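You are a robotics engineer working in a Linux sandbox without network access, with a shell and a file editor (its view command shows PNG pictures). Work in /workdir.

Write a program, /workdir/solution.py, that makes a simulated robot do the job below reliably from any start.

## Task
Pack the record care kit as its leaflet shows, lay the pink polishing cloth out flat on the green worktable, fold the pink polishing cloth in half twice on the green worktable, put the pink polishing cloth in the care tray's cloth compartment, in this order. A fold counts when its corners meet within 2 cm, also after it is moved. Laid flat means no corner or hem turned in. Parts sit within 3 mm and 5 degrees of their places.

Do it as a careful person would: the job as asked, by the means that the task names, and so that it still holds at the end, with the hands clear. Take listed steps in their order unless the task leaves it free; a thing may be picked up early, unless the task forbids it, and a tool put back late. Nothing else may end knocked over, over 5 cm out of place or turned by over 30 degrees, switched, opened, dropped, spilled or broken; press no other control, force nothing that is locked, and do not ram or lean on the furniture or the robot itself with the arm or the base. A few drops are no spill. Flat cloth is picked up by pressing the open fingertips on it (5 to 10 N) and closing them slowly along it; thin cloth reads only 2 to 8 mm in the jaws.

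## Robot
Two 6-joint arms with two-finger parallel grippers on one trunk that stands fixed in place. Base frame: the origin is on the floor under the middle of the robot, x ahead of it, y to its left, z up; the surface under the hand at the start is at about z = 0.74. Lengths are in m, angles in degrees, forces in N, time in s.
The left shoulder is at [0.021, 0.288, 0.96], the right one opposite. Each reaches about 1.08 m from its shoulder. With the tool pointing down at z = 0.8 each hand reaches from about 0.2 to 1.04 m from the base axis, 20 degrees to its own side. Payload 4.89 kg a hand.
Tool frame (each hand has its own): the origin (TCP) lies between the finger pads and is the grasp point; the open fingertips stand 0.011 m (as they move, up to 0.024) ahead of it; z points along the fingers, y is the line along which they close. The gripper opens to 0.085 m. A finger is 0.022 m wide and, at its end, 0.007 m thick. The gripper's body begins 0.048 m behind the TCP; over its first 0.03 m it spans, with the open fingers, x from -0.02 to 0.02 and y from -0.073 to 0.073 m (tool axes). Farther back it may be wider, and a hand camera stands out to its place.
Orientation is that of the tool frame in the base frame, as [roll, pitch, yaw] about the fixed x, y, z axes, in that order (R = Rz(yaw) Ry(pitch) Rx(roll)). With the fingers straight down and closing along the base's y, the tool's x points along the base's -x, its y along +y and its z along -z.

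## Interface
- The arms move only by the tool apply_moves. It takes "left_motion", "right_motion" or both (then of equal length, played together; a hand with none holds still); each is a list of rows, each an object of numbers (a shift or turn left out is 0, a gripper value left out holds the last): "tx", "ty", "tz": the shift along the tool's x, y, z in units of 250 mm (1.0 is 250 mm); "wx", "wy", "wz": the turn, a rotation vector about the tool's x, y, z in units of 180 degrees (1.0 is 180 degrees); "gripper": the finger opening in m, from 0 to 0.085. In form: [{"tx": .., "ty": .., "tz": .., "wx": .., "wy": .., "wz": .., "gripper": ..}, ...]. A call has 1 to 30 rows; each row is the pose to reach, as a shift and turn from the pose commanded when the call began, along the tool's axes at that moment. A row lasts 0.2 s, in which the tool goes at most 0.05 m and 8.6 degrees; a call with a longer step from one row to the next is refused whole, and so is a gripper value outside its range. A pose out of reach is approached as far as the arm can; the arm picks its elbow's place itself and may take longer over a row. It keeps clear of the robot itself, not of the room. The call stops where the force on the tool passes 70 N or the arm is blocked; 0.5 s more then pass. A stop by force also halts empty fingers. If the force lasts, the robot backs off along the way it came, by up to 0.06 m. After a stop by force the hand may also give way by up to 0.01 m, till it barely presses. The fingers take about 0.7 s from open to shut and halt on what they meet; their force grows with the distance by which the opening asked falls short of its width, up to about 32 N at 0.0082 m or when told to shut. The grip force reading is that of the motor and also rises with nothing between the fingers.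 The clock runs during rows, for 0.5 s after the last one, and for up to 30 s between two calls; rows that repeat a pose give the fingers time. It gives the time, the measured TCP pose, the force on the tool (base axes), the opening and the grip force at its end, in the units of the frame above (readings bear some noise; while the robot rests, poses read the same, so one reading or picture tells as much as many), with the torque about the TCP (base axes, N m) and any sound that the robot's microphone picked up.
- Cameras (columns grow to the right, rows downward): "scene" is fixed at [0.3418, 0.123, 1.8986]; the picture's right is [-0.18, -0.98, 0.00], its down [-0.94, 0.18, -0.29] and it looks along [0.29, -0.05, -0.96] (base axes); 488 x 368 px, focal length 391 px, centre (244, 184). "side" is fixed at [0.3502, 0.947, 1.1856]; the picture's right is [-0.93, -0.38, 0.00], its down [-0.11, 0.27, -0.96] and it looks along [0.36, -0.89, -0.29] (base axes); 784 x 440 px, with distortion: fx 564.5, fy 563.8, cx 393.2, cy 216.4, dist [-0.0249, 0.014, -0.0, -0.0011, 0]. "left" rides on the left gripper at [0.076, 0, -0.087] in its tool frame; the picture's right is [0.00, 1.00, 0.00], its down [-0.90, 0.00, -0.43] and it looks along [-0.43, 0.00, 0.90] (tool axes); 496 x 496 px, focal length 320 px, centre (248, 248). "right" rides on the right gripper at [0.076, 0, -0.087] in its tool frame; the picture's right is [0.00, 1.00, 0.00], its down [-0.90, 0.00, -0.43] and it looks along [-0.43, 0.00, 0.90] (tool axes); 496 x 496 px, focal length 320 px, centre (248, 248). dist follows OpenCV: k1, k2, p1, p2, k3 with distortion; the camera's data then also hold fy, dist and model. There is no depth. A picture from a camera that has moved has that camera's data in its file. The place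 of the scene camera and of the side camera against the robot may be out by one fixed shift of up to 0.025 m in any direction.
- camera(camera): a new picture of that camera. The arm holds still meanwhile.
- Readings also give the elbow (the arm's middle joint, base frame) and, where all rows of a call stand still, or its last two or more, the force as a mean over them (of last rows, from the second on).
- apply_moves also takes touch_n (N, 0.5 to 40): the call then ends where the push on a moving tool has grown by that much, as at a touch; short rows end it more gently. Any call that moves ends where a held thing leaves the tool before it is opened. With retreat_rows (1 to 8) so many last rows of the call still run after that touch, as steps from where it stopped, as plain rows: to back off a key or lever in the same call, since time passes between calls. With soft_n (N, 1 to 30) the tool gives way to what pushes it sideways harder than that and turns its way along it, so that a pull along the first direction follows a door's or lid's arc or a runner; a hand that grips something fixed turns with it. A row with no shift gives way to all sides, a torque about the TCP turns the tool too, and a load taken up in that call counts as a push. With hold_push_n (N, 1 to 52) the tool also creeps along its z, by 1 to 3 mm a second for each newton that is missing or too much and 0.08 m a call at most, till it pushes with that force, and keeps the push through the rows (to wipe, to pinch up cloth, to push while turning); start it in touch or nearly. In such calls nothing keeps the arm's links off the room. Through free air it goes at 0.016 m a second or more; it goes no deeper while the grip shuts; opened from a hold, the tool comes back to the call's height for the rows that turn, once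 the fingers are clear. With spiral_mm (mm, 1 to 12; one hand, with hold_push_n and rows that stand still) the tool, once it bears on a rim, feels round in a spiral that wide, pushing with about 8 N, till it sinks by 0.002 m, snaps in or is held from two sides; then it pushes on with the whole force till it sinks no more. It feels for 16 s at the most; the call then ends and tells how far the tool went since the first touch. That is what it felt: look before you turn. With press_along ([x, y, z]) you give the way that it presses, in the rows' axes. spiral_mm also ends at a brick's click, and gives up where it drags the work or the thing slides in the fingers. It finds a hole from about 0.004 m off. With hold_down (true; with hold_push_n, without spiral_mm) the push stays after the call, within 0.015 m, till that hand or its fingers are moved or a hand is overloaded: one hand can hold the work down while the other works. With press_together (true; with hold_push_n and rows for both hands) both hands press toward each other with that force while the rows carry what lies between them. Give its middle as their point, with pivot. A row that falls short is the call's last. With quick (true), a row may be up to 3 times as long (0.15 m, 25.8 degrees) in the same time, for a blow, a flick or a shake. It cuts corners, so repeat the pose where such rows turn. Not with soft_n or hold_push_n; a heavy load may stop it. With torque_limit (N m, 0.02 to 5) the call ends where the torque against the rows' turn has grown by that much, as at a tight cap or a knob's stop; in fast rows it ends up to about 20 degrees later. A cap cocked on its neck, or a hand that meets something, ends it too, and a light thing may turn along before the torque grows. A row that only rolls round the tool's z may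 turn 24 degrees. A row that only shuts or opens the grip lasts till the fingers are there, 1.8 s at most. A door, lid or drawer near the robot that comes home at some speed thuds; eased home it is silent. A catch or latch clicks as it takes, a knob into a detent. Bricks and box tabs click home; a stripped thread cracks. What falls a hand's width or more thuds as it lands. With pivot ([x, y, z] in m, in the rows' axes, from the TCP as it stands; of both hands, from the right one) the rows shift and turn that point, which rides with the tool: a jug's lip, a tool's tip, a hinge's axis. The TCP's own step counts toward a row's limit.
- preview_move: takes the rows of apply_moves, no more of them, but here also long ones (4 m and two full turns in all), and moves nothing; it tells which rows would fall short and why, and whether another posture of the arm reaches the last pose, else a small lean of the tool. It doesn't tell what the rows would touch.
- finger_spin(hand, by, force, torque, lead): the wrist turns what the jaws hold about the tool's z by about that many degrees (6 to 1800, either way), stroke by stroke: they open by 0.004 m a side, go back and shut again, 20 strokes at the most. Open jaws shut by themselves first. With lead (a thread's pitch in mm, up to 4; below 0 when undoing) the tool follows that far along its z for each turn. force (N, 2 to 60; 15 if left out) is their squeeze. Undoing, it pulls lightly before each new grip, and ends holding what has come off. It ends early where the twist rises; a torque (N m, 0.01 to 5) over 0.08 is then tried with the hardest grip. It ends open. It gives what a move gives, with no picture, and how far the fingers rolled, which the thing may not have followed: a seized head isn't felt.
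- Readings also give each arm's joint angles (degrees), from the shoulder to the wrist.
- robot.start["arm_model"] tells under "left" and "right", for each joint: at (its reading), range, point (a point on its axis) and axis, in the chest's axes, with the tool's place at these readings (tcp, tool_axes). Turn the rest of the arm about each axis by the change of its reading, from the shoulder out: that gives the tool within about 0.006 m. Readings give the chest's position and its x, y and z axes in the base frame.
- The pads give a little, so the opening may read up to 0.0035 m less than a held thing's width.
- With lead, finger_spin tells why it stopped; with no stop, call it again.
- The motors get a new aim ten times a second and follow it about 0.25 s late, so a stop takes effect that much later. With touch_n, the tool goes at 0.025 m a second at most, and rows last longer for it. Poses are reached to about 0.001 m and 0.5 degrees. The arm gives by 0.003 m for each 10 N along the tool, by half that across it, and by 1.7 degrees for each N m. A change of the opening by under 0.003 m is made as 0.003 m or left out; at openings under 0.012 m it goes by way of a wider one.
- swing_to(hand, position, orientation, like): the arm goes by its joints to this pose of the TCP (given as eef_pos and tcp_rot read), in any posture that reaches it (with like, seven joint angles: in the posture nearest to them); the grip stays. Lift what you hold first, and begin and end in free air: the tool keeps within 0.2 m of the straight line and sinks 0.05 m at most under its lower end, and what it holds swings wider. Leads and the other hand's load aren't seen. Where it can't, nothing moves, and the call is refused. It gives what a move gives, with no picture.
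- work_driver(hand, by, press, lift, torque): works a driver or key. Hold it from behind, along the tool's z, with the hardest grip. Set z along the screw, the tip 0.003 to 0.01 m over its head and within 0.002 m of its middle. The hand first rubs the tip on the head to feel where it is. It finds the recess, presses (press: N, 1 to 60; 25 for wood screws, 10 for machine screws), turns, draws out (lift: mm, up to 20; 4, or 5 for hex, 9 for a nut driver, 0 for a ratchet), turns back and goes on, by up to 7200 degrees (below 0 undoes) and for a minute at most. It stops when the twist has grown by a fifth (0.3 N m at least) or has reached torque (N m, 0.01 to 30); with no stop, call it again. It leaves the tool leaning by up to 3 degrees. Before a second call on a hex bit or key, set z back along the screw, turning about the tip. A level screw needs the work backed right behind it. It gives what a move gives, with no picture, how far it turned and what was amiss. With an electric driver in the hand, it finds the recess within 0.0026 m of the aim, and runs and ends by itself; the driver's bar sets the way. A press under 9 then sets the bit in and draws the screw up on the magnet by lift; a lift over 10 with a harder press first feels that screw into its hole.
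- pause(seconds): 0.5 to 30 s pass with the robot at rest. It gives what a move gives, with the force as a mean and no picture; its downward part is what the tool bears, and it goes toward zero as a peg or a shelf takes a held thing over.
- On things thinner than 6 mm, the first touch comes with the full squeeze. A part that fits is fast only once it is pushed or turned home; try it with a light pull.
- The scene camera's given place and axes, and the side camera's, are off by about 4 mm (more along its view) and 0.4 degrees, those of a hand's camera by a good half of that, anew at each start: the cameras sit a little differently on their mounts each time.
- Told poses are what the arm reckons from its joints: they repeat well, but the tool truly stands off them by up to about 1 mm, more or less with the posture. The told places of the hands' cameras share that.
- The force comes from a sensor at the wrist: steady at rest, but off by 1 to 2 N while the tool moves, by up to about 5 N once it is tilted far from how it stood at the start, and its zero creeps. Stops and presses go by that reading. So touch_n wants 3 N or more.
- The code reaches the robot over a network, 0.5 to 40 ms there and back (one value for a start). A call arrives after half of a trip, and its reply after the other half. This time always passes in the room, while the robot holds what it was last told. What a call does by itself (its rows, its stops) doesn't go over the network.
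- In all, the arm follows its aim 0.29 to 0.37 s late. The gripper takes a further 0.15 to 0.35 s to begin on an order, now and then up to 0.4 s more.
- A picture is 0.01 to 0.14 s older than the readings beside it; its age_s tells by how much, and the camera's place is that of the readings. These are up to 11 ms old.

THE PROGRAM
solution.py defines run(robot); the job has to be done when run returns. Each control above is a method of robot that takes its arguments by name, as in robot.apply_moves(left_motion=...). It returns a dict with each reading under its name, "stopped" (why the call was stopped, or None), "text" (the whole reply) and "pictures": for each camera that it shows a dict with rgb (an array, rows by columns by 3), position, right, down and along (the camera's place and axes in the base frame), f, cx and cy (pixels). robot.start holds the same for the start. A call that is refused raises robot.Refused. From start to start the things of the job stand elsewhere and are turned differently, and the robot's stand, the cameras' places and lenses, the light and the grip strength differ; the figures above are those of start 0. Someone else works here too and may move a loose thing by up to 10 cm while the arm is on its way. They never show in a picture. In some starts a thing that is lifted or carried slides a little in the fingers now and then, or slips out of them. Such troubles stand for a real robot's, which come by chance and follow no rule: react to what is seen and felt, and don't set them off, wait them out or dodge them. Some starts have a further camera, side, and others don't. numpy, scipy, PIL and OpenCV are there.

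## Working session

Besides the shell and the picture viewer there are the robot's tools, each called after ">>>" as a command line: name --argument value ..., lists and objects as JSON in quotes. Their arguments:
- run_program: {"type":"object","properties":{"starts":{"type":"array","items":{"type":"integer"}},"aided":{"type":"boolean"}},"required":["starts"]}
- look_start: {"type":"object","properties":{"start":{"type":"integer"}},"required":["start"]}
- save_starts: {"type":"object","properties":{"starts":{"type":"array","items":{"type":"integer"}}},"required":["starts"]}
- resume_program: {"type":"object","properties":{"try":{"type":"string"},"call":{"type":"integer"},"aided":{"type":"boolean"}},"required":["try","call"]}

Start 0 reads:
time: 0.0
left_eef_pos: [0.5436, 0.1357, 1.0688]
left_tcp_rot: [-179.9, 0.0, 180.0]
left_ft_force: [0.0, 0.0, 0.0]
left_torque: [0.0, 0.0, 0.0]
left_finger_gap: 0.0853
left_grip_force: 0.0
left_joint angles: [16.6, 8.0, 0.0, 92.4, 100.3, 89.9, 16.6]
left_elbow: [0.1141, 0.397, 1.3811]
right_eef_pos: [0.5373, -0.316, 0.9907]
right_tcp_rot: [180.0, 0.1, -179.9]
right_ft_force: [0.0, 0.0, 0.0]
right_torque: [0.0, 0.0, 0.0]
right_finger_gap: 0.0853
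right_grip_force: 0.1
right_joint angles: [-3.6, 1.1, 0.0, 111.8, 113.0, 90.0, -3.7]
right_elbow: [0.0691, -0.414, 1.385]
chest position: [0.0, -0.0001, 0.9599]
chest axes: [[1.0, 0.0004, 0.0], [-0.0004, 1.0, 0.0], [0.0, 0.0, 1.0]]
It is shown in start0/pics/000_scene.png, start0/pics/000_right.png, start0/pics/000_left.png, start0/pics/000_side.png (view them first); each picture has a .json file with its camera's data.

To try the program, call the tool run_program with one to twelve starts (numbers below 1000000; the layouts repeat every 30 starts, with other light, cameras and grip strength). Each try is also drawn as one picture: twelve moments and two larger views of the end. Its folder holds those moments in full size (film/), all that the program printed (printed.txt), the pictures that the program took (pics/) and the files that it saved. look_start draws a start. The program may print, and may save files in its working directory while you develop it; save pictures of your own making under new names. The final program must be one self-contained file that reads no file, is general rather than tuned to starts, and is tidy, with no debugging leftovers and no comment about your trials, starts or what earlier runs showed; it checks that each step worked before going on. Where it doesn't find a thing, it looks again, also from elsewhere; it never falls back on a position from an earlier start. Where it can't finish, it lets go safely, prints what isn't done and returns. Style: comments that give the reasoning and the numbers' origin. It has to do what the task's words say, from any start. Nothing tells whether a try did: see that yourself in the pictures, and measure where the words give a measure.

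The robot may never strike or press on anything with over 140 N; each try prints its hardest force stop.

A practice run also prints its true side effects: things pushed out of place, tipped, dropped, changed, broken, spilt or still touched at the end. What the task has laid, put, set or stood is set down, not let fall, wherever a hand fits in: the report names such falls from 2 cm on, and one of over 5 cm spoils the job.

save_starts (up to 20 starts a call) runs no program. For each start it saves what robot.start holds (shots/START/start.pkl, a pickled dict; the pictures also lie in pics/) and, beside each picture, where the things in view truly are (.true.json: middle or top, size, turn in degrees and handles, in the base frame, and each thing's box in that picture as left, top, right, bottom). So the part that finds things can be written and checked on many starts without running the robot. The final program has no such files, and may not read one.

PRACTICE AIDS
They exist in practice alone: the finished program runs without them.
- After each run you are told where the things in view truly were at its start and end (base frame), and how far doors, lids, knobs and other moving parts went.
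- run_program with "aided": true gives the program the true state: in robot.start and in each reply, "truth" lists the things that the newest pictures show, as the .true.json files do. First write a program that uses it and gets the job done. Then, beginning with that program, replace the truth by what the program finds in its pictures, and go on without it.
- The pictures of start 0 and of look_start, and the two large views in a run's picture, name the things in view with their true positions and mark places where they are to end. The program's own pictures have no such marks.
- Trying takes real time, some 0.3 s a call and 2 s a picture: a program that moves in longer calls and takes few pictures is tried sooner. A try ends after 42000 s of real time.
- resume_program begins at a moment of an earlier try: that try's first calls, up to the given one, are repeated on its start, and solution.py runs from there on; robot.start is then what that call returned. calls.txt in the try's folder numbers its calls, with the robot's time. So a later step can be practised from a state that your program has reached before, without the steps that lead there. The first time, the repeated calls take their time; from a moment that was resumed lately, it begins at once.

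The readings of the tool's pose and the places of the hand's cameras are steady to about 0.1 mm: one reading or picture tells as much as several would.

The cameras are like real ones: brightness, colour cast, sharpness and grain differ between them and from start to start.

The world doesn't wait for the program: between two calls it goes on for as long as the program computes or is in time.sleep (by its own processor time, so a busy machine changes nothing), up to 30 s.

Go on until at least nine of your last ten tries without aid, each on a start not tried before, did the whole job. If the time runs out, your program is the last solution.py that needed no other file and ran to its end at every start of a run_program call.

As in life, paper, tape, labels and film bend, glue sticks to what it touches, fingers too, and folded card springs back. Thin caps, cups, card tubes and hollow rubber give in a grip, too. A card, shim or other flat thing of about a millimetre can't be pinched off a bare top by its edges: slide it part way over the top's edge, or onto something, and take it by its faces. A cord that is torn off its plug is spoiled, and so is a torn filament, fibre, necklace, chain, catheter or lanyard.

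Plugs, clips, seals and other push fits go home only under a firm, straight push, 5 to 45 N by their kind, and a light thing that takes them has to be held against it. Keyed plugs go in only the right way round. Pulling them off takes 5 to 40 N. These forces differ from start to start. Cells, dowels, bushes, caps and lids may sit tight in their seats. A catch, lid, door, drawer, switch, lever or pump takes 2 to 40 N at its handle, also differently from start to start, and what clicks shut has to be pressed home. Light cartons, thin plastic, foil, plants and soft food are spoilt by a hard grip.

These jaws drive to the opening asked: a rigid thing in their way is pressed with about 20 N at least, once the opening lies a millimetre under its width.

```bash
cd /workdir; ls -laR . | head -50; cat start0/pics/*.json; nproc; free -g; python3 -c "import cv2, scipy, numpy; print(cv2.__version__, scipy.__version__, numpy.__version__)"
```

```text
.:
total 16
drwxr-xr-x  4 agent agent 4096 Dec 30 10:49 .
drwxr-xr-x 22 root  root  4096 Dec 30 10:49 ..
drwxr-xr-x  2 agent agent 4096 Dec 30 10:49 pics
drwxr-xr-x  3 agent agent 4096 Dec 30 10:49 start0

./pics:
total 8
drwxr-xr-x 2 agent agent 4096 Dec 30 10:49 .
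drwxr-xr-x 4 agent agent 4096 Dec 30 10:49 ..

./start0:
total 12
drwxr-xr-x 3 agent agent 4096 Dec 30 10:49 .
drwxr-xr-x 4 agent agent 4096 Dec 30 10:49 ..
drwxr-xr-x 2 agent agent 4096 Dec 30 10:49 pics

./start0/pics:
total 1484
drwxr-xr-x 2 agent agent   4096 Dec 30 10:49 .
drwxr-xr-x 3 agent agent   4096 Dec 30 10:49 ..
-rw-r--r-- 1 agent agent    196 Jan  1  1970 000_left.json
-rw-r--r-- 1 agent agent 367303 Jan  1  1970 000_left.png
-rw-r--r-- 1 agent agent    197 Jan  1  1970 000_right.json
-rw-r--r-- 1 agent agent 295300 Jan  1  1970 000_right.png
-rw-r--r-- 1 agent agent    198 Jan  1  1970 000_scene.json
-rw-r--r-- 1 agent agent 306748 Jan  1  1970 000_scene.png
-rw-r--r-- 1 agent agent    272 Jan  1  1970 000_side.json
-rw-r--r-- 1 agent agent 516625 Jan  1  1970 000_side.png
{"position": [0.4673, 0.1358, 1.1547], "right": [-0.0004, 1.0, -0.0021], "down": [0.9026, 0.0012, 0.4305], "along": [0.4305, -0.0017, -0.9026], "f": 319.5, "cx": 248.0, "cy": 248.0, "age_s": 0.14}{"position": [0.4618, -0.3154, 1.0771], "right": [-0.0017, 1.0, -0.0008], "down": [0.9016, 0.0019, 0.4325], "along": [0.4325, 0.0001, -0.9016], "f": 319.5, "cx": 248.0, "cy": 248.0, "age_s": 0.118}{"position": [0.3418, 0.123, 1.8986], "right": [-0.1845, -0.9828, 0.0], "down": [-0.9392, 0.1763, -0.2946], "along": [0.2896, -0.0544, -0.9556], "f": 391.4, "cx": 244.0, "cy": 184.0, "age_s": 0.106}{"position": [0.3502, 0.947, 1.1856], "right": [-0.9267, -0.3757, 0.0], "down": [-0.1076, 0.2654, -0.9581], "along": [0.36, -0.8879, -0.2864], "f": 564.5, "cx": 393.2, "cy": 216.4, "fy": 563.8, "dist": [-0.0249, 0.014, -0.0, -0.0011, 0], "model": "radial", "age_s": 0.115}2
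               total        used        free      shared  buff/cache   available
Mem:               3           0           3           0           0           3
Swap:              0           0           0
4.12.0 1.16.1 2.3.5
```

View /workdir/start0/pics/000_scene.png

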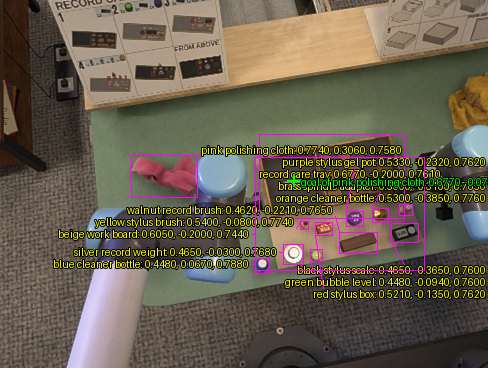

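View /workdir/start0/pics/000_right.png

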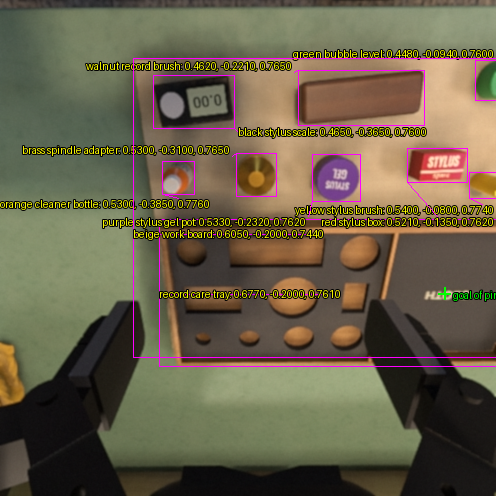

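View /workdir/start0/pics/000_left.png

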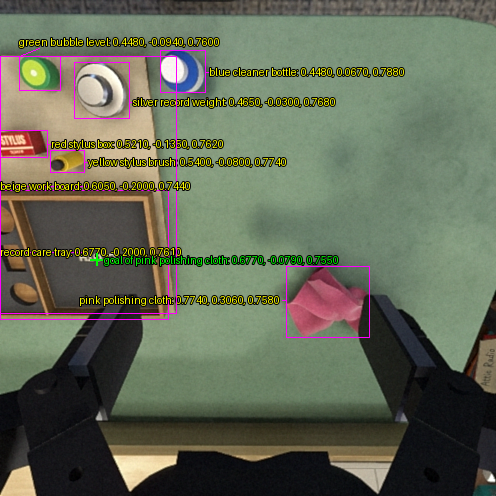

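View /workdir/start0/pics/000_side.png

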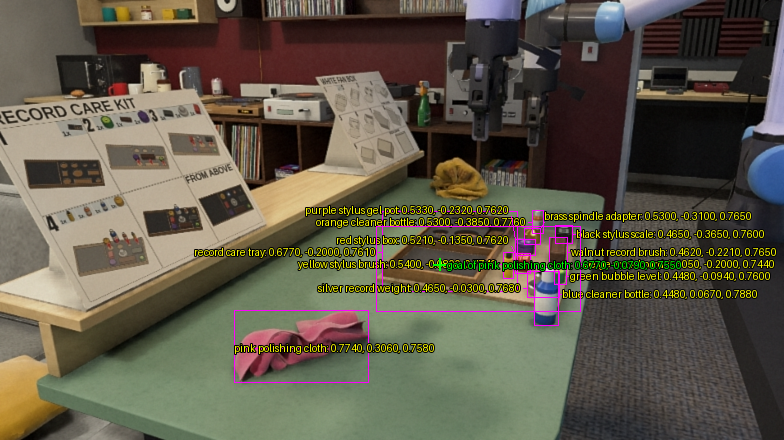

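>>> save_starts --starts '[0,1,2,3,4,5,6,7,8,9,10,11,12,13,14,15,16,17,18,19]'

```text
shots/0: start.pkl, pics/000_scene.true.json, pics/000_right.true.json, pics/000_left.true.json, pics/000_side.true.json
shots/1: start.pkl, pics/000_scene.true.json, pics/000_right.true.json, pics/000_left.true.json, pics/000_side.true.json
shots/2: start.pkl, pics/000_scene.true.json, pics/000_right.true.json, pics/000_left.true.json, pics/000_side.true.json
shots/3: start.pkl, pics/000_scene.true.json, pics/000_right.true.json, pics/000_left.true.json, pics/000_side.true.json
shots/4: start.pkl, pics/000_scene.true.json, pics/000_right.true.json, pics/000_left.true.json, pics/000_side.true.json
shots/5: start.pkl, pics/000_scene.true.json, pics/000_right.true.json, pics/000_left.true.json, pics/000_side.true.json
shots/6: start.pkl, pics/000_scene.true.json, pics/000_right.true.json, pics/000_left.true.json, pics/000_side.true.json
shots/7: start.pkl, pics/000_scene.true.json, pics/000_right.true.json, pics/000_left.true.json, pics/000_side.true.json
shots/8: start.pkl, pics/000_scene.true.json, pics/000_right.true.json, pics/000_left.true.json, pics/000_side.true.json
shots/9: start.pkl, pics/000_scene.true.json, pics/000_right.true.json, pics/000_left.true.json, pics/000_side.true.json
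shots/10: start.pkl, pics/000_scene.true.json, pics/000_right.true.json, pics/000_left.true.json, pics/000_side.true.json
shots/11: start.pkl, pics/000_scene.true.json, pics/000_right.true.json, pics/000_left.true.json, pics/000_side.true.json
shots/12: start.pkl, pics/000_scene.true.json, pics/000_right.true.json, pics/000_left.true.json, pics/000_side.true.json
shots/13: start.pkl, pics/000_scene.true.json, pics/000_right.true.json, pics/000_left.true.json, pics/000_side.true.json
shots/14: start.pkl, pics/000_scene.true.json, pics/000_right.true.json, pics/000_left.true.json, pics/000_side.true.json
shots/15: start.pkl, pics/000_scene.true.json, pics/000_right.true.json, pics/000_left.true.json, pics/000_side.true.json
shots/16: start.pkl, pics/000_scene.true.json, pics/000_right.true.json, pics/000_left.true.json, pics/000_side.true.json
shots/17: start.pkl, pics/000_scene.true.json, pics/000_right.true.json, pics/000_left.true.json, pics/000_side.true.json
shots/18: start.pkl, pics/000_scene.true.json, pics/000_right.true.json, pics/000_left.true.json, pics/000_side.true.json
shots/19: start.pkl, pics/000_scene.true.json, pics/000_right.true.json, pics/000_left.true.json, pics/000_side.true.json
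```

```bash
cd /workdir; ls; ls shots/0 shots/0/pics; cat shots/0/pics/*scene*.true.json
```

```text
pics
shots
start0
shots/0:
pics
start.pkl

shots/0/pics:
000_left.json
000_left.png
000_left.true.json
000_right.json
000_right.png
000_right.true.json
000_scene.json
000_scene.png
000_scene.true.json
000_side.json
000_side.png
000_side.true.json
{"time_s": 0.0, "things": [{"name": "record care tray", "centre": [0.677, -0.2, 0.761], "size": [0.42, 0.19, 0.024], "yaw": -90.0, "tilt": 0, "foot_top_z": [0.749, 0.773], "box": [259, 134, 404, 218]}, {"name": "blue cleaner bottle", "centre": [0.448, 0.067, 0.788], "size": [0.036, 0.036, 0.095], "yaw": -36.0, "tilt": 0, "foot_top_z": [0.74, 0.835], "box": [255, 258, 269, 273]}, {"name": "orange cleaner bottle", "centre": [0.53, -0.385, 0.776], "size": [0.024, 0.024, 0.055], "yaw": -93.0, "tilt": 0, "foot_top_z": [0.749, 0.804], "box": [399, 204, 412, 215]}, {"name": "yellow stylus brush", "centre": [0.54, -0.08, 0.774], "size": [0.018, 0.018, 0.05], "yaw": -18.0, "tilt": 0, "foot_top_z": [0.749, 0.799], "box": [300, 221, 308, 229]}, {"name": "silver record weight", "centre": [0.465, -0.03, 0.768], "size": [0.056, 0.056, 0.038], "yaw": -87.0, "tilt": 0, "foot_top_z": [0.749, 0.787], "box": [283, 244, 303, 264]}, {"name": "black stylus scale", "centre": [0.465, -0.365, 0.76], "size": [0.066, 0.036, 0.022], "yaw": -84.0, "tilt": 0, "foot_top_z": [0.749, 0.771], "box": [391, 223, 418, 242]}, {"name": "walnut record brush", "centre": [0.462, -0.221, 0.765], "size": [0.102, 0.034, 0.032], "yaw": -85.0, "tilt": 0, "foot_top_z": [0.749, 0.781], "box": [339, 232, 377, 253]}, {"name": "green bubble level", "centre": [0.448, -0.094, 0.76], "size": [0.032, 0.032, 0.022], "yaw": -167.0, "tilt": 0, "foot_top_z": [0.749, 0.771], "box": [310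, 249, 322, 261]}, {"name": "brass spindle adapter", "centre": [0.53, -0.31, 0.765], "size": [0.038, 0.038, 0.032], "yaw": -88.0, "tilt": 0, "foot_top_z": [0.749, 0.781], "box": [372, 208, 388, 222]}, {"name": "red stylus box", "centre": [0.521, -0.135, 0.762], "size": [0.04, 0.026, 0.026], "yaw": 92.0, "tilt": 0, "foot_top_z": [0.749, 0.775], "box": [315, 222, 332, 235]}, {"name": "purple stylus gel pot", "centre": [0.533, -0.232, 0.762], "size": [0.042, 0.042, 0.026], "yaw": -95.0, "tilt": 0, "foot_top_z": [0.749, 0.775], "box": [346, 211, 363, 226]}, {"name": "pink polishing cloth", "centre": [0.774, 0.306, 0.758], "corners": [[0.692, 0.246, 0.753], [0.762, 0.194, 0.747], [0.841, 0.379, 0.745], [0.811, 0.411, 0.741]], "top_z": 0.793, "own_corners": [[0.811, 0.411, 0.741], [0.788, 0.335, 0.741], [0.833, 0.23, 0.741], [0.701, 0.235, 0.772]], "lies_open": 0.26, "box": [131, 155, 197, 197]}, {"name": "green worktable", "top": [0.72, -0.18, 0.74], "size": [1.38, 0.64], "yaw": -90.0}, {"name": "care tray's cloth compartment", "top": [0.677, -0.079, 0.755], "size": [0.164, 0.176], "yaw": -90.0}, {"name": "beige work board", "centre": [0.605, -0.2, 0.744], "size": [0.44, 0.35, 0.009], "yaw": -90.0, "tilt": 0, "foot_top_z": [0.74, 0.749], "box": [255, 157, 424, 270]}]}
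```

>>> save_starts --starts '[20,21,22,23,24,25,26,27,28,29]'

```text
shots/20: start.pkl, pics/000_scene.true.json, pics/000_right.true.json, pics/000_left.true.json, pics/000_side.true.json
shots/21: start.pkl, pics/000_scene.true.json, pics/000_right.true.json, pics/000_left.true.json, pics/000_side.true.json
shots/22: start.pkl, pics/000_scene.true.json, pics/000_right.true.json, pics/000_left.true.json, pics/000_side.true.json
shots/23: start.pkl, pics/000_scene.true.json, pics/000_right.true.json, pics/000_left.true.json, pics/000_side.true.json
shots/24: start.pkl, pics/000_scene.true.json, pics/000_right.true.json, pics/000_left.true.json, pics/000_side.true.json
shots/25: start.pkl, pics/000_scene.true.json, pics/000_right.true.json, pics/000_left.true.json, pics/000_side.true.json
shots/26: start.pkl, pics/000_scene.true.json, pics/000_right.true.json, pics/000_left.true.json, pics/000_side.true.json
shots/27: start.pkl, pics/000_scene.true.json, pics/000_right.true.json, pics/000_left.true.json, pics/000_side.true.json
shots/28: start.pkl, pics/000_scene.true.json, pics/000_right.true.json, pics/000_left.true.json, pics/000_side.true.json
shots/29: start.pkl, pics/000_scene.true.json, pics/000_right.true.json, pics/000_left.true.json, pics/000_side.true.json
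```

```bash
cd /workdir; cat > t1.py <<'E'
import json,pickle,glob
for s in range(30):
    th={}
    for f in glob.glob(f'shots/{s}/pics/*.true.json'):
        for t in json.load(open(f))['things']: th[t['name']]=t
    print('---',s, len(glob.glob(f'shots/{s}/pics/*.png')))
    if s<6:
      for n,t in th.items():
        print('  ',n,{k:v for k,v in t.items() if k not in('name','box')})
d=pickle.load(open('shots/0/start.pkl','rb'))
for k,v in d.items():
    if k!='pictures': print(k,v)
print({k:(v if k!='rgb' else v.shape) for k,v in d['pictures']['side'].items()})
E
python3 t1.py
```

```text
--- 0 4
   record care tray {'centre': [0.677, -0.2, 0.761], 'size': [0.42, 0.19, 0.024], 'yaw': -90.0, 'tilt': 0, 'foot_top_z': [0.749, 0.773]}
   blue cleaner bottle {'centre': [0.448, 0.067, 0.788], 'size': [0.036, 0.036, 0.095], 'yaw': -36.0, 'tilt': 0, 'foot_top_z': [0.74, 0.835]}
   orange cleaner bottle {'centre': [0.53, -0.385, 0.776], 'size': [0.024, 0.024, 0.055], 'yaw': -93.0, 'tilt': 0, 'foot_top_z': [0.749, 0.804]}
   yellow stylus brush {'centre': [0.54, -0.08, 0.774], 'size': [0.018, 0.018, 0.05], 'yaw': -18.0, 'tilt': 0, 'foot_top_z': [0.749, 0.799]}
   silver record weight {'centre': [0.465, -0.03, 0.768], 'size': [0.056, 0.056, 0.038], 'yaw': -87.0, 'tilt': 0, 'foot_top_z': [0.749, 0.787]}
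   black stylus scale {'centre': [0.465, -0.365, 0.76], 'size': [0.066, 0.036, 0.022], 'yaw': -84.0, 'tilt': 0, 'foot_top_z': [0.749, 0.771]}
   walnut record brush {'centre': [0.462, -0.221, 0.765], 'size': [0.102, 0.034, 0.032], 'yaw': -85.0, 'tilt': 0, 'foot_top_z': [0.749, 0.781]}
   green bubble level {'centre': [0.448, -0.094, 0.76], 'size': [0.032, 0.032, 0.022], 'yaw': -167.0, 'tilt': 0, 'foot_top_z': [0.749, 0.771]}
   brass spindle adapter {'centre': [0.53, -0.31, 0.765], 'size': [0.038, 0.038, 0.032], 'yaw': -88.0, 'tilt': 0, 'foot_top_z': [0.749, 0.781]}
   red stylus box {'centre': [0.521, -0.135, 0.762], 'size': [0.04, 0.026, 0.026], 'yaw': 92.0, 'tilt': 0, 'foot_top_z': [0.749, 0.775]}
   purple stylus gel pot {'centre': [0.533, -0.232, 0.762], 'size': [0.042, 0.042, 0.026], 'yaw': -95.0, 'tilt': 0, 'foot_top_z': [0.749, 0.775]}
   pink polishing cloth {'centre': [0.774, 0.306, 0.758], 'corners': [[0.692, 0.246, 0.753], [0.762, 0.194, 0.747], [0.841, 0.379, 0.745], [0.811, 0.411, 0.741]], 'top_z': 0.793, 'own_corners': [[0.811, 0.411, 0.741], [0.788, 0.335, 0.741], [0.833, 0.23, 0.741], [0.701, 0.235, 0.772]], 'lies_open': 0.26}
   green worktable {'top': [0.72, -0.18, 0.74], 'size': [1.38, 0.64], 'yaw': -90.0}
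   care tray's cloth compartment {'top': [0.677, -0.079, 0.755], 'size': [0.164, 0.176], 'yaw': -90.0}
   beige work board {'centre': [0.605, -0.2, 0.744], 'size': [0.44, 0.35, 0.009], 'yaw': -90.0, 'tilt': 0, 'foot_top_z': [0.74, 0.749]}
--- 1 4
   record care tray {'centre': [0.677, -0.2, 0.761], 'size': [0.42, 0.19, 0.024], 'yaw': -90.0, 'tilt': 0, 'foot_top_z': [0.749, 0.773]}
   blue cleaner bottle {'centre': [0.556, 0.121, 0.788], 'size': [0.036, 0.036, 0.095], 'yaw': 67.0, 'tilt': 0, 'foot_top_z': [0.74, 0.835]}
   orange cleaner bottle {'centre': [0.53, -0.385, 0.776], 'size': [0.024, 0.024, 0.055], 'yaw': -93.0, 'tilt': 0, 'foot_top_z': [0.749, 0.804]}
   yellow stylus brush {'centre': [0.53, -0.082, 0.774], 'size': [0.018, 0.018, 0.05], 'yaw': -90.0, 'tilt': 0, 'foot_top_z': [0.749, 0.799]}
   silver record weight {'centre': [0.446, -0.027, 0.768], 'size': [0.056, 0.056, 0.038], 'yaw': 152.0, 'tilt': 0, 'foot_top_z': [0.749, 0.787]}
   black stylus scale {'centre': [0.465, -0.365, 0.76], 'size': [0.066, 0.036, 0.022], 'yaw': -84.0, 'tilt': 0, 'foot_top_z': [0.749, 0.771]}
   walnut record brush {'centre': [0.461, -0.23, 0.765], 'size': [0.102, 0.034, 0.032], 'yaw': -104.0, 'tilt': 0, 'foot_top_z': [0.749, 0.781]}
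   green bubble level {'centre': [0.478, -0.118, 0.76], 'size': [0.032, 0.032, 0.022], 'yaw': -64.0, 'tilt': 0, 'foot_top_z': [0.749, 0.771]}
   brass spindle adapter {'centre': [0.53, -0.31, 0.765], 'size': [0.038, 0.038, 0.032], 'yaw': -88.0, 'tilt': 0, 'foot_top_z': [0.749, 0.781]}
   red stylus box {'centre': [0.53, -0.148, 0.762], 'size': [0.04, 0.026, 0.026], 'yaw': -85.0, 'tilt': 0, 'foot_top_z': [0.749, 0.775]}
   purple stylus gel pot {'centre': [0.533, -0.232, 0.762], 'size': [0.042, 0.042, 0.026], 'yaw': -95.0, 'tilt': 0, 'foot_top_z': [0.749, 0.775]}
   pink polishing cloth {'centre': [0.75, 0.341, 0.758], 'corners': [[0.659, 0.335, 0.741], [0.717, 0.24, 0.763], [0.83, 0.269, 0.741], [0.762, 0.466, 0.76]], 'top_z': 0.796, 'own_corners': [[0.762, 0.466, 0.76], [0.75, 0.364, 0.741], [0.83, 0.269, 0.741], [0.659, 0.335, 0.741]], 'lies_open': 0.32}
   green worktable {'top': [0.72, -0.18, 0.74], 'size': [1.38, 0.64], 'yaw': -90.0}
   care tray's cloth compartment {'top': [0.677, -0.079, 0.755], 'size': [0.164, 0.176], 'yaw': -90.0}
   beige work board {'centre': [0.605, -0.2, 0.744], 'size': [0.44, 0.35, 0.009], 'yaw': -90.0, 'tilt': 0, 'foot_top_z': [0.74, 0.749]}
   yellow kids t-shirt {'centre': [0.833, -0.736, 0.772], 'corners': [[0.732, -0.685, 0.744], [0.88, -0.853, 0.748], [0.932, -0.78, 0.742], [0.762, -0.636, 0.744]], 'top_z': 0.851, 'own_corners': [[0.754, -0.74, 0.741], [0.826, -0.732, 0.741], [0.882, -0.834, 0.741], [0.778, -0.659, 0.741]], 'lies_open': 0.2, 'neck': [0.917, -0.758, 0.745]}
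--- 2 4
   record care tray {'centre': [0.727, -0.15, 0.761], 'size': [0.42, 0.19, 0.024], 'yaw': -90.0, 'tilt': 0, 'foot_top_z': [0.749, 0.773]}
   blue cleaner bottle {'centre': [0.641, 0.119, 0.788], 'size': [0.036, 0.036, 0.095], 'yaw': 103.0, 'tilt': 0, 'foot_top_z': [0.74, 0.835]}
   orange cleaner bottle {'centre': [0.569, -0.325, 0.776], 'size': [0.024, 0.024, 0.055], 'yaw': 73.0, 'tilt': 0, 'foot_top_z': [0.749, 0.804]}
   yellow stylus brush {'centre': [0.58, -0.032, 0.774], 'size': [0.018, 0.018, 0.05], 'yaw': -90.0, 'tilt': 0, 'foot_top_z': [0.749, 0.799]}
   silver record weight {'centre': [0.499, 0.164, 0.759], 'size': [0.056, 0.056, 0.038], 'yaw': -108.0, 'tilt': 0, 'foot_top_z': [0.74, 0.778]}
   black stylus scale {'centre': [0.515, -0.315, 0.76], 'size': [0.066, 0.036, 0.022], 'yaw': -84.0, 'tilt': 0, 'foot_top_z': [0.749, 0.771]}
   walnut record brush {'centre': [0.515, -0.19, 0.765], 'size': [0.102, 0.034, 0.032], 'yaw': -94.0, 'tilt': 0, 'foot_top_z': [0.749, 0.781]}
   green bubble level {'centre': [0.49, -0.017, 0.76], 'size': [0.032, 0.032, 0.022], 'yaw': -22.0, 'tilt': 0, 'foot_top_z': [0.749, 0.771]}
   brass spindle adapter {'centre': [0.58, -0.26, 0.765], 'size': [0.038, 0.038, 0.032], 'yaw': -88.0, 'tilt': 0, 'foot_top_z': [0.749, 0.781]}
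   red stylus box {'centre': [0.597, -0.105, 0.762], 'size': [0.04, 0.026, 0.026], 'yaw': -64.0, 'tilt': 0, 'foot_top_z': [0.749, 0.775]}
   purple stylus gel pot {'centre': [0.589, -0.175, 0.762], 'size': [0.042, 0.042, 0.026], 'yaw': -104.0, 'tilt': 0, 'foot_top_z': [0.749, 0.775]}
   pink polishing cloth {'centre': [0.798, 0.383, 0.759], 'corners': [[0.72, 0.408, 0.741], [0.77, 0.273, 0.761], [0.855, 0.278, 0.741], [0.86, 0.458, 0.769]], 'top_z': 0.801, 'own_corners': [[0.818, 0.485, 0.741], [0.821, 0.392, 0.741], [0.855, 0.278, 0.741], [0.72, 0.408, 0.741]], 'lies_open': 0.3}
   green worktable {'top': [0.77, -0.13, 0.74], 'size': [1.38, 0.64], 'yaw': -90.0}
   care tray's cloth compartment {'top': [0.727, -0.029, 0.755], 'size': [0.164, 0.176], 'yaw': -90.0}
   beige work board {'centre': [0.655, -0.15, 0.744], 'size': [0.44, 0.35, 0.009], 'yaw': -90.0, 'tilt': 0, 'foot_top_z': [0.74, 0.749]}
--- 3 4
   record care tray {'centre': [0.677, -0.15, 0.761], 'size': [0.42, 0.19, 0.024], 'yaw': -90.0, 'tilt': 0, 'foot_top_z': [0.749, 0.773]}
   blue cleaner bottle {'centre': [0.611, 0.141, 0.788], 'size': [0.036, 0.036, 0.095], 'yaw': 48.0, 'tilt': 0, 'foot_top_z': [0.74, 0.835]}
   orange cleaner bottle {'centre': [0.53, -0.335, 0.776], 'size': [0.024, 0.024, 0.055], 'yaw': -93.0, 'tilt': 0, 'foot_top_z': [0.749, 0.804]}
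   yellow stylus brush {'centre': [0.53, -0.068, 0.774], 'size': [0.018, 0.018, 0.05], 'yaw': -18.0, 'tilt': 0, 'foot_top_z': [0.749, 0.799]}
   silver record weight {'centre': [0.502, 0.06, 0.768], 'size': [0.056, 0.056, 0.038], 'yaw': 12.0, 'tilt': 0, 'foot_top_z': [0.749, 0.787]}
   black stylus scale {'centre': [0.461, -0.389, 0.757], 'size': [0.066, 0.036, 0.022], 'yaw': 47.0, 'tilt': 10, 'foot_top_z': [0.74, 0.774]}
   walnut record brush {'centre': [0.465, -0.19, 0.765], 'size': [0.102, 0.034, 0.032], 'yaw': -94.0, 'tilt': 0, 'foot_top_z': [0.749, 0.781]}
   green bubble level {'centre': [0.489, -0.051, 0.76], 'size': [0.032, 0.032, 0.022], 'yaw': -180.0, 'tilt': 0, 'foot_top_z': [0.749, 0.771]}
   brass spindle adapter {'centre': [0.529, -0.281, 0.765], 'size': [0.038, 0.038, 0.032], 'yaw': -137.0, 'tilt': 0, 'foot_top_z': [0.749, 0.781]}
   red stylus box {'centre': [0.527, -0.126, 0.762], 'size': [0.04, 0.026, 0.026], 'yaw': 167.0, 'tilt': 0, 'foot_top_z': [0.749, 0.775]}
   purple stylus gel pot {'centre': [0.533, -0.182, 0.762], 'size': [0.042, 0.042, 0.026], 'yaw': -95.0, 'tilt': 0, 'foot_top_z': [0.749, 0.775]}
   pink polishing cloth {'centre': [0.74, 0.424, 0.757], 'corners': [[0.644, 0.418, 0.741], [0.748, 0.308, 0.755], [0.821, 0.36, 0.741], [0.738, 0.53, 0.741]], 'top_z': 0.801, 'own_corners': [[0.738, 0.53, 0.741], [0.739, 0.445, 0.741], [0.821, 0.36, 0.741], [0.644, 0.418, 0.741]], 'lies_open': 0.32}
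   green worktable {'top': [0.72, -0.13, 0.74], 'size': [1.38, 0.64], 'yaw': -90.0}
   care tray's cloth compartment {'top': [0.677, -0.029, 0.755], 'size': [0.164, 0.176], 'yaw': -90.0}
   beige work board {'centre': [0.605, -0.15, 0.744], 'size': [0.44, 0.35, 0.009], 'yaw': -90.0, 'tilt': 0, 'foot_top_z': [0.74, 0.749]}
--- 4 4
   record care tray {'centre': [0.577, -0.1, 0.761], 'size': [0.42, 0.19, 0.024], 'yaw': -90.0, 'tilt': 0, 'foot_top_z': [0.749, 0.773]}
   blue cleaner bottle {'centre': [0.485, 0.237, 0.788], 'size': [0.036, 0.036, 0.095], 'yaw': -55.0, 'tilt': 0, 'foot_top_z': [0.74, 0.835]}
   orange cleaner bottle {'centre': [0.413, -0.261, 0.776], 'size': [0.024, 0.024, 0.055], 'yaw': 101.0, 'tilt': 0, 'foot_top_z': [0.749, 0.804]}
   yellow stylus brush {'centre': [0.451, 0.046, 0.774], 'size': [0.018, 0.018, 0.05], 'yaw': -112.0, 'tilt': 0, 'foot_top_z': [0.749, 0.799]}
   silver record weight {'centre': [0.374, 0.078, 0.768], 'size': [0.056, 0.056, 0.038], 'yaw': -70.0, 'tilt': 0, 'foot_top_z': [0.749, 0.787]}
   black stylus scale {'centre': [0.377, -0.341, 0.756], 'size': [0.066, 0.036, 0.022], 'yaw': 30.0, 'tilt': 10, 'foot_top_z': [0.74, 0.773]}
   walnut record brush {'centre': [0.365, -0.14, 0.765], 'size': [0.102, 0.034, 0.032], 'yaw': -94.0, 'tilt': 0, 'foot_top_z': [0.749, 0.781]}
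   green bubble level {'centre': [0.363, 0.001, 0.76], 'size': [0.032, 0.032, 0.022], 'yaw': 169.0, 'tilt': 0, 'foot_top_z': [0.749, 0.771]}
   brass spindle adapter {'centre': [0.43, -0.21, 0.765], 'size': [0.038, 0.038, 0.032], 'yaw': -88.0, 'tilt': 0, 'foot_top_z': [0.749, 0.781]}
   red stylus box {'centre': [0.436, 0.002, 0.762], 'size': [0.04, 0.026, 0.026], 'yaw': -5.0, 'tilt': 0, 'foot_top_z': [0.749, 0.775]}
   purple stylus gel pot {'centre': [0.433, -0.132, 0.762], 'size': [0.042, 0.042, 0.026], 'yaw': -95.0, 'tilt': 0, 'foot_top_z': [0.749, 0.775]}
   pink polishing cloth {'centre': [0.644, 0.416, 0.759], 'corners': [[0.545, 0.4, 0.741], [0.629, 0.308, 0.757], [0.741, 0.332, 0.741], [0.619, 0.539, 0.753]], 'top_z': 0.804, 'own_corners': [[0.619, 0.539, 0.753], [0.625, 0.436, 0.741], [0.741, 0.332, 0.741], [0.545, 0.4, 0.741]], 'lies_open': 0.36}
   green worktable {'top': [0.62, -0.08, 0.74], 'size': [1.38, 0.64], 'yaw': -90.0}
   care tray's cloth compartment {'top': [0.577, 0.021, 0.755], 'size': [0.164, 0.176], 'yaw': -90.0}
   care kit leaflet {'centre': [0.995, 0.37, 0.975], 'size': [0.42, 0.193, 0.265], 'yaw': -90.0, 'tilt': 0, 'foot_top_z': [0.842, 1.107]}
   beige work board {'centre': [0.505, -0.1, 0.744], 'size': [0.44, 0.35, 0.009], 'yaw': -90.0, 'tilt': 0, 'foot_top_z': [0.74, 0.749]}
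--- 5 4
   record care tray {'centre': [0.577, -0.15, 0.761], 'size': [0.42, 0.19, 0.024], 'yaw': -90.0, 'tilt': 0, 'foot_top_z': [0.749, 0.773]}
   blue cleaner bottle {'centre': [0.45, 0.159, 0.788], 'size': [0.036, 0.036, 0.095], 'yaw': -166.0, 'tilt': 0, 'foot_top_z': [0.74, 0.835]}
   orange cleaner bottle {'centre': [0.43, -0.335, 0.776], 'size': [0.024, 0.024, 0.055], 'yaw': -93.0, 'tilt': 0, 'foot_top_z': [0.749, 0.804]}
   yellow stylus brush {'centre': [0.456, -0.012, 0.774], 'size': [0.018, 0.018, 0.05], 'yaw': -178.0, 'tilt': 0, 'foot_top_z': [0.749, 0.799]}
   silver record weight {'centre': [0.316, -0.002, 0.765], 'size': [0.056, 0.056, 0.038], 'yaw': 1.0, 'tilt': 14, 'foot_top_z': [0.74, 0.791]}
   black stylus scale {'centre': [0.356, -0.36, 0.76], 'size': [0.066, 0.036, 0.022], 'yaw': -13.0, 'tilt': 0, 'foot_top_z': [0.749, 0.771]}
   walnut record brush {'centre': [0.365, -0.19, 0.765], 'size': [0.102, 0.034, 0.032], 'yaw': -94.0, 'tilt': 0, 'foot_top_z': [0.749, 0.781]}
   green bubble level {'centre': [0.39, -0.098, 0.76], 'size': [0.032, 0.032, 0.022], 'yaw': -35.0, 'tilt': 0, 'foot_top_z': [0.749, 0.771]}
   brass spindle adapter {'centre': [0.43, -0.26, 0.765], 'size': [0.038, 0.038, 0.032], 'yaw': -88.0, 'tilt': 0, 'foot_top_z': [0.749, 0.781]}
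   red stylus box {'centre': [0.448, -0.098, 0.762], 'size': [0.04, 0.026, 0.026], 'yaw': -121.0, 'tilt': 0, 'foot_top_z': [0.749, 0.775]}
   purple stylus gel pot {'centre': [0.433, -0.182, 0.762], 'size': [0.042, 0.042, 0.026], 'yaw': -95.0, 'tilt': 0, 'foot_top_z': [0.749, 0.775]}
   pink polishing cloth {'centre': [0.65, 0.363, 0.757], 'corners': [[0.552, 0.339, 0.741], [0.69, 0.253, 0.757], [0.744, 0.309, 0.741], [0.63, 0.474, 0.741]], 'top_z': 0.802, 'own_corners': [[0.63, 0.474, 0.741], [0.673, 0.396, 0.741], [0.744, 0.309, 0.741], [0.552, 0.339, 0.741]], 'lies_open': 0.32}
   green worktable {'top': [0.62, -0.13, 0.74], 'size': [1.38, 0.64], 'yaw': -90.0}
   care tray's cloth compartment {'top': [0.577, -0.029, 0.755], 'size': [0.164, 0.176], 'yaw': -90.0}
   beige work board {'centre': [0.505, -0.15, 0.744], 'size': [0.44, 0.35, 0.009], 'yaw': -90.0, 'tilt': 0, 'foot_top_z': [0.74, 0.749]}
   care kit leaflet {'centre': [0.999, 0.277, 0.975], 'size': [0.42, 0.193, 0.265], 'yaw': -89.0, 'tilt': 0, 'foot_top_z': [0.842, 1.107]}
--- 6 4
--- 7 4
--- 8 4
--- 9 4
--- 10 4
--- 11 4
--- 12 4
--- 13 4
--- 14 4
--- 15 4
--- 16 4
--- 17 4
--- 18 4
--- 19 4
--- 20 4
--- 21 4
--- 22 4
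--- 23 4
--- 24 4
--- 25 4
--- 26 4
--- 27 4
--- 28 4
--- 29 4
stopped None
text time: 0.0
left_eef_pos: [0.5436, 0.1357, 1.0688]
left_tcp_rot: [-179.9, 0.0, 180.0]
left_ft_force: [0.0, 0.0, 0.0]
left_torque: [0.0, 0.0, 0.0]
left_finger_gap: 0.0853
left_grip_force: 0.0
left_joint angles: [16.6, 8.0, 0.0, 92.4, 100.3, 89.9, 16.6]
left_elbow: [0.1141, 0.397, 1.3811]
right_eef_pos: [0.5373, -0.316, 0.9907]
right_tcp_rot: [180.0, 0.1, -179.9]
right_ft_force: [0.0, 0.0, 0.0]
right_torque: [0.0, 0.0, 0.0]
right_finger_gap: 0.0853
right_grip_force: 0.1
right_joint angles: [-3.6, 1.1, 0.0, 111.8, 113.0, 90.0, -3.7]
right_elbow: [0.0691, -0.414, 1.385]
chest position: [0.0, -0.0001, 0.9599]
chest axes: [[1.0, 0.0004, 0.0], [-0.0004, 1.0, 0.0], [0.0, 0.0, 1.0]]
time 0.0
left_eef_pos [0.5436, 0.1357, 1.0688]
left_tcp_rot [-179.9, 0.0, 180.0]
left_ft_force [0.0, 0.0, 0.0]
left_torque [0.0, 0.0, 0.0]
left_finger_gap 0.0853
left_grip_force 0.0
left_joint angles [16.6, 8.0, 0.0, 92.4, 100.3, 89.9, 16.6]
left_elbow [0.1141, 0.397, 1.3811]
right_eef_pos [0.5373, -0.316, 0.9907]
right_tcp_rot [180.0, 0.1, -179.9]
right_ft_force [0.0, 0.0, 0.0]
right_torque [0.0, 0.0, 0.0]
right_finger_gap 0.0853
right_grip_force 0.1
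right_joint angles [-3.6, 1.1, 0.0, 111.8, 113.0, 90.0, -3.7]
right_elbow [0.0691, -0.414, 1.385]
chest position [0.0, -0.0001, 0.9599]
chest axes [[1.0, 0.0004, 0.0], [-0.0004, 1.0, 0.0], [0.0, 0.0, 1.0]]
arm_model {'left': {'at': [16.59, 7.96, 0.0, 92.36, 100.34, 89.91, 16.6], 'range': [[-170.0, 170.0], [-95.0, 112.0], [0.0, 0.0], [2.0, 164.0], [-66.0, 273.0], [-170.0, 170.0], [-175.0, 175.0]], 'point': [[0.06, 0.42, 0.0], [0.0206, 0.2877, 0.0], [0.0206, 0.2877, 0.0], [0.1144, 0.3965, 0.4209], [0.484, 0.2864, 0.3507], [0.4478, 0.1647, 0.3507], [0.5436, 0.1359, 0.2507]], 'axis': [[0.0, 0.0, -1.0], [0.2855, 0.9584, 0.0], [0.0, 0.0, 0.0], [0.2855, 0.9584, 0.0], [-0.2855, -0.9584, 0.0], [0.9584, -0.2855, 0.0004], [0.0001, 0.0016, 1.0]], 'slides': [False, False, False, False, False, False, False], 'tcp': [0.5436, 0.1357, 0.1087], 'tool_axes': [[-1.0, -0.0001, 0.0001], [-0.0001, 1.0, -0.0016], [-0.0001, -0.0016, -1.0]]}, 'right': {'at': [-3.64, 1.1, 0.0, 111.78, 113.0, 90.0, -3.71], 'range': [[-170.0, 170.0], [-95.0, 112.0], [0.0, 0.0], [2.0, 164.0], [-66.0, 273.0], [-170.0, 170.0], [-175.0, 175.0]], 'point': [[0.06, -0.42, 0.0], [0.0688, -0.2823, 0.0], [0.0688, -0.2823, 0.0], [0.0686, -0.4135, 0.4249], [0.429, -0.4364, 0.2725], [0.4371, -0.3097, 0.2725], [0.5371, -0.3161, 0.1727]], 'axis': [[0.0, 0.0, 1.0], [0.0634, 0.998, 0.0], [0.0, 0.0, 0.0], [0.0634, 0.998, 0.0], [-0.0634, -0.998, 0.0], [-0.998, 0.0634, -0.002], [0.002, -0.0002, -1.0]], 'slides': [False, False, False, False, False, False, False], 'tcp': [0.5374, -0.3161, 0.0307], 'tool_axes': [[-1.0, -0.0013, -0.002], [-0.0013, 1.0, -0.0002], [0.002, -0.0002, -1.0]]}}
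{'position': array([0.3502, 0.947 , 1.1856]), 'right': array([-0.9267, -0.3757,  0.    ]), 'down': array([-0.1076,  0.2654, -0.9581]), 'along': array([ 0.36  , -0.8879, -0.2864]), 'f': 564.5, 'cx': 393.2, 'cy': 216.4, 'fy': 563.8, 'dist': array([-0.0249,  0.014 , -0.    , -0.0011,  0.    ]), 'model': 'radial', 'age_s': 0.115, 'rgb': (440, 784, 3)}
```

```bash
cd /workdir; cat > t2.py <<'E'
import cv2,numpy as np
for cam in ['scene','side']:
    ims=[cv2.imread(f'shots/{s}/pics/000_{cam}.png') for s in range(30)]
    print(cam,set(i.shape for i in ims))
    if cam=='scene':
        for k in range(3):
            t=[cv2.resize(i,(488,368)) for i in ims[k*12:k*12+12]]
            while len(t)<12: t.append(t[0]*0)
            cv2.imwrite(f'pics/m_{cam}{k}.png',np.vstack([np.hstack(t[r*4:r*4+4]) for r in range(3)]))
i=cv2.imread('shots/0/pics/000_side.png')
cv2.imwrite('pics/leaf0.png',cv2.resize(i[80:320,0:280],None,fx=4,fy=4,interpolation=cv2.INTER_CUBIC))
i=cv2.imread('shots/0/pics/000_scene.png')
cv2.imwrite('pics/sc0.png',cv2.resize(i,None,fx=3,fy=3,interpolation=cv2.INTER_CUBIC))
E
python3 t2.py
```

```text
scene {(368, 488, 3)}
side {(440, 784, 3)}
```

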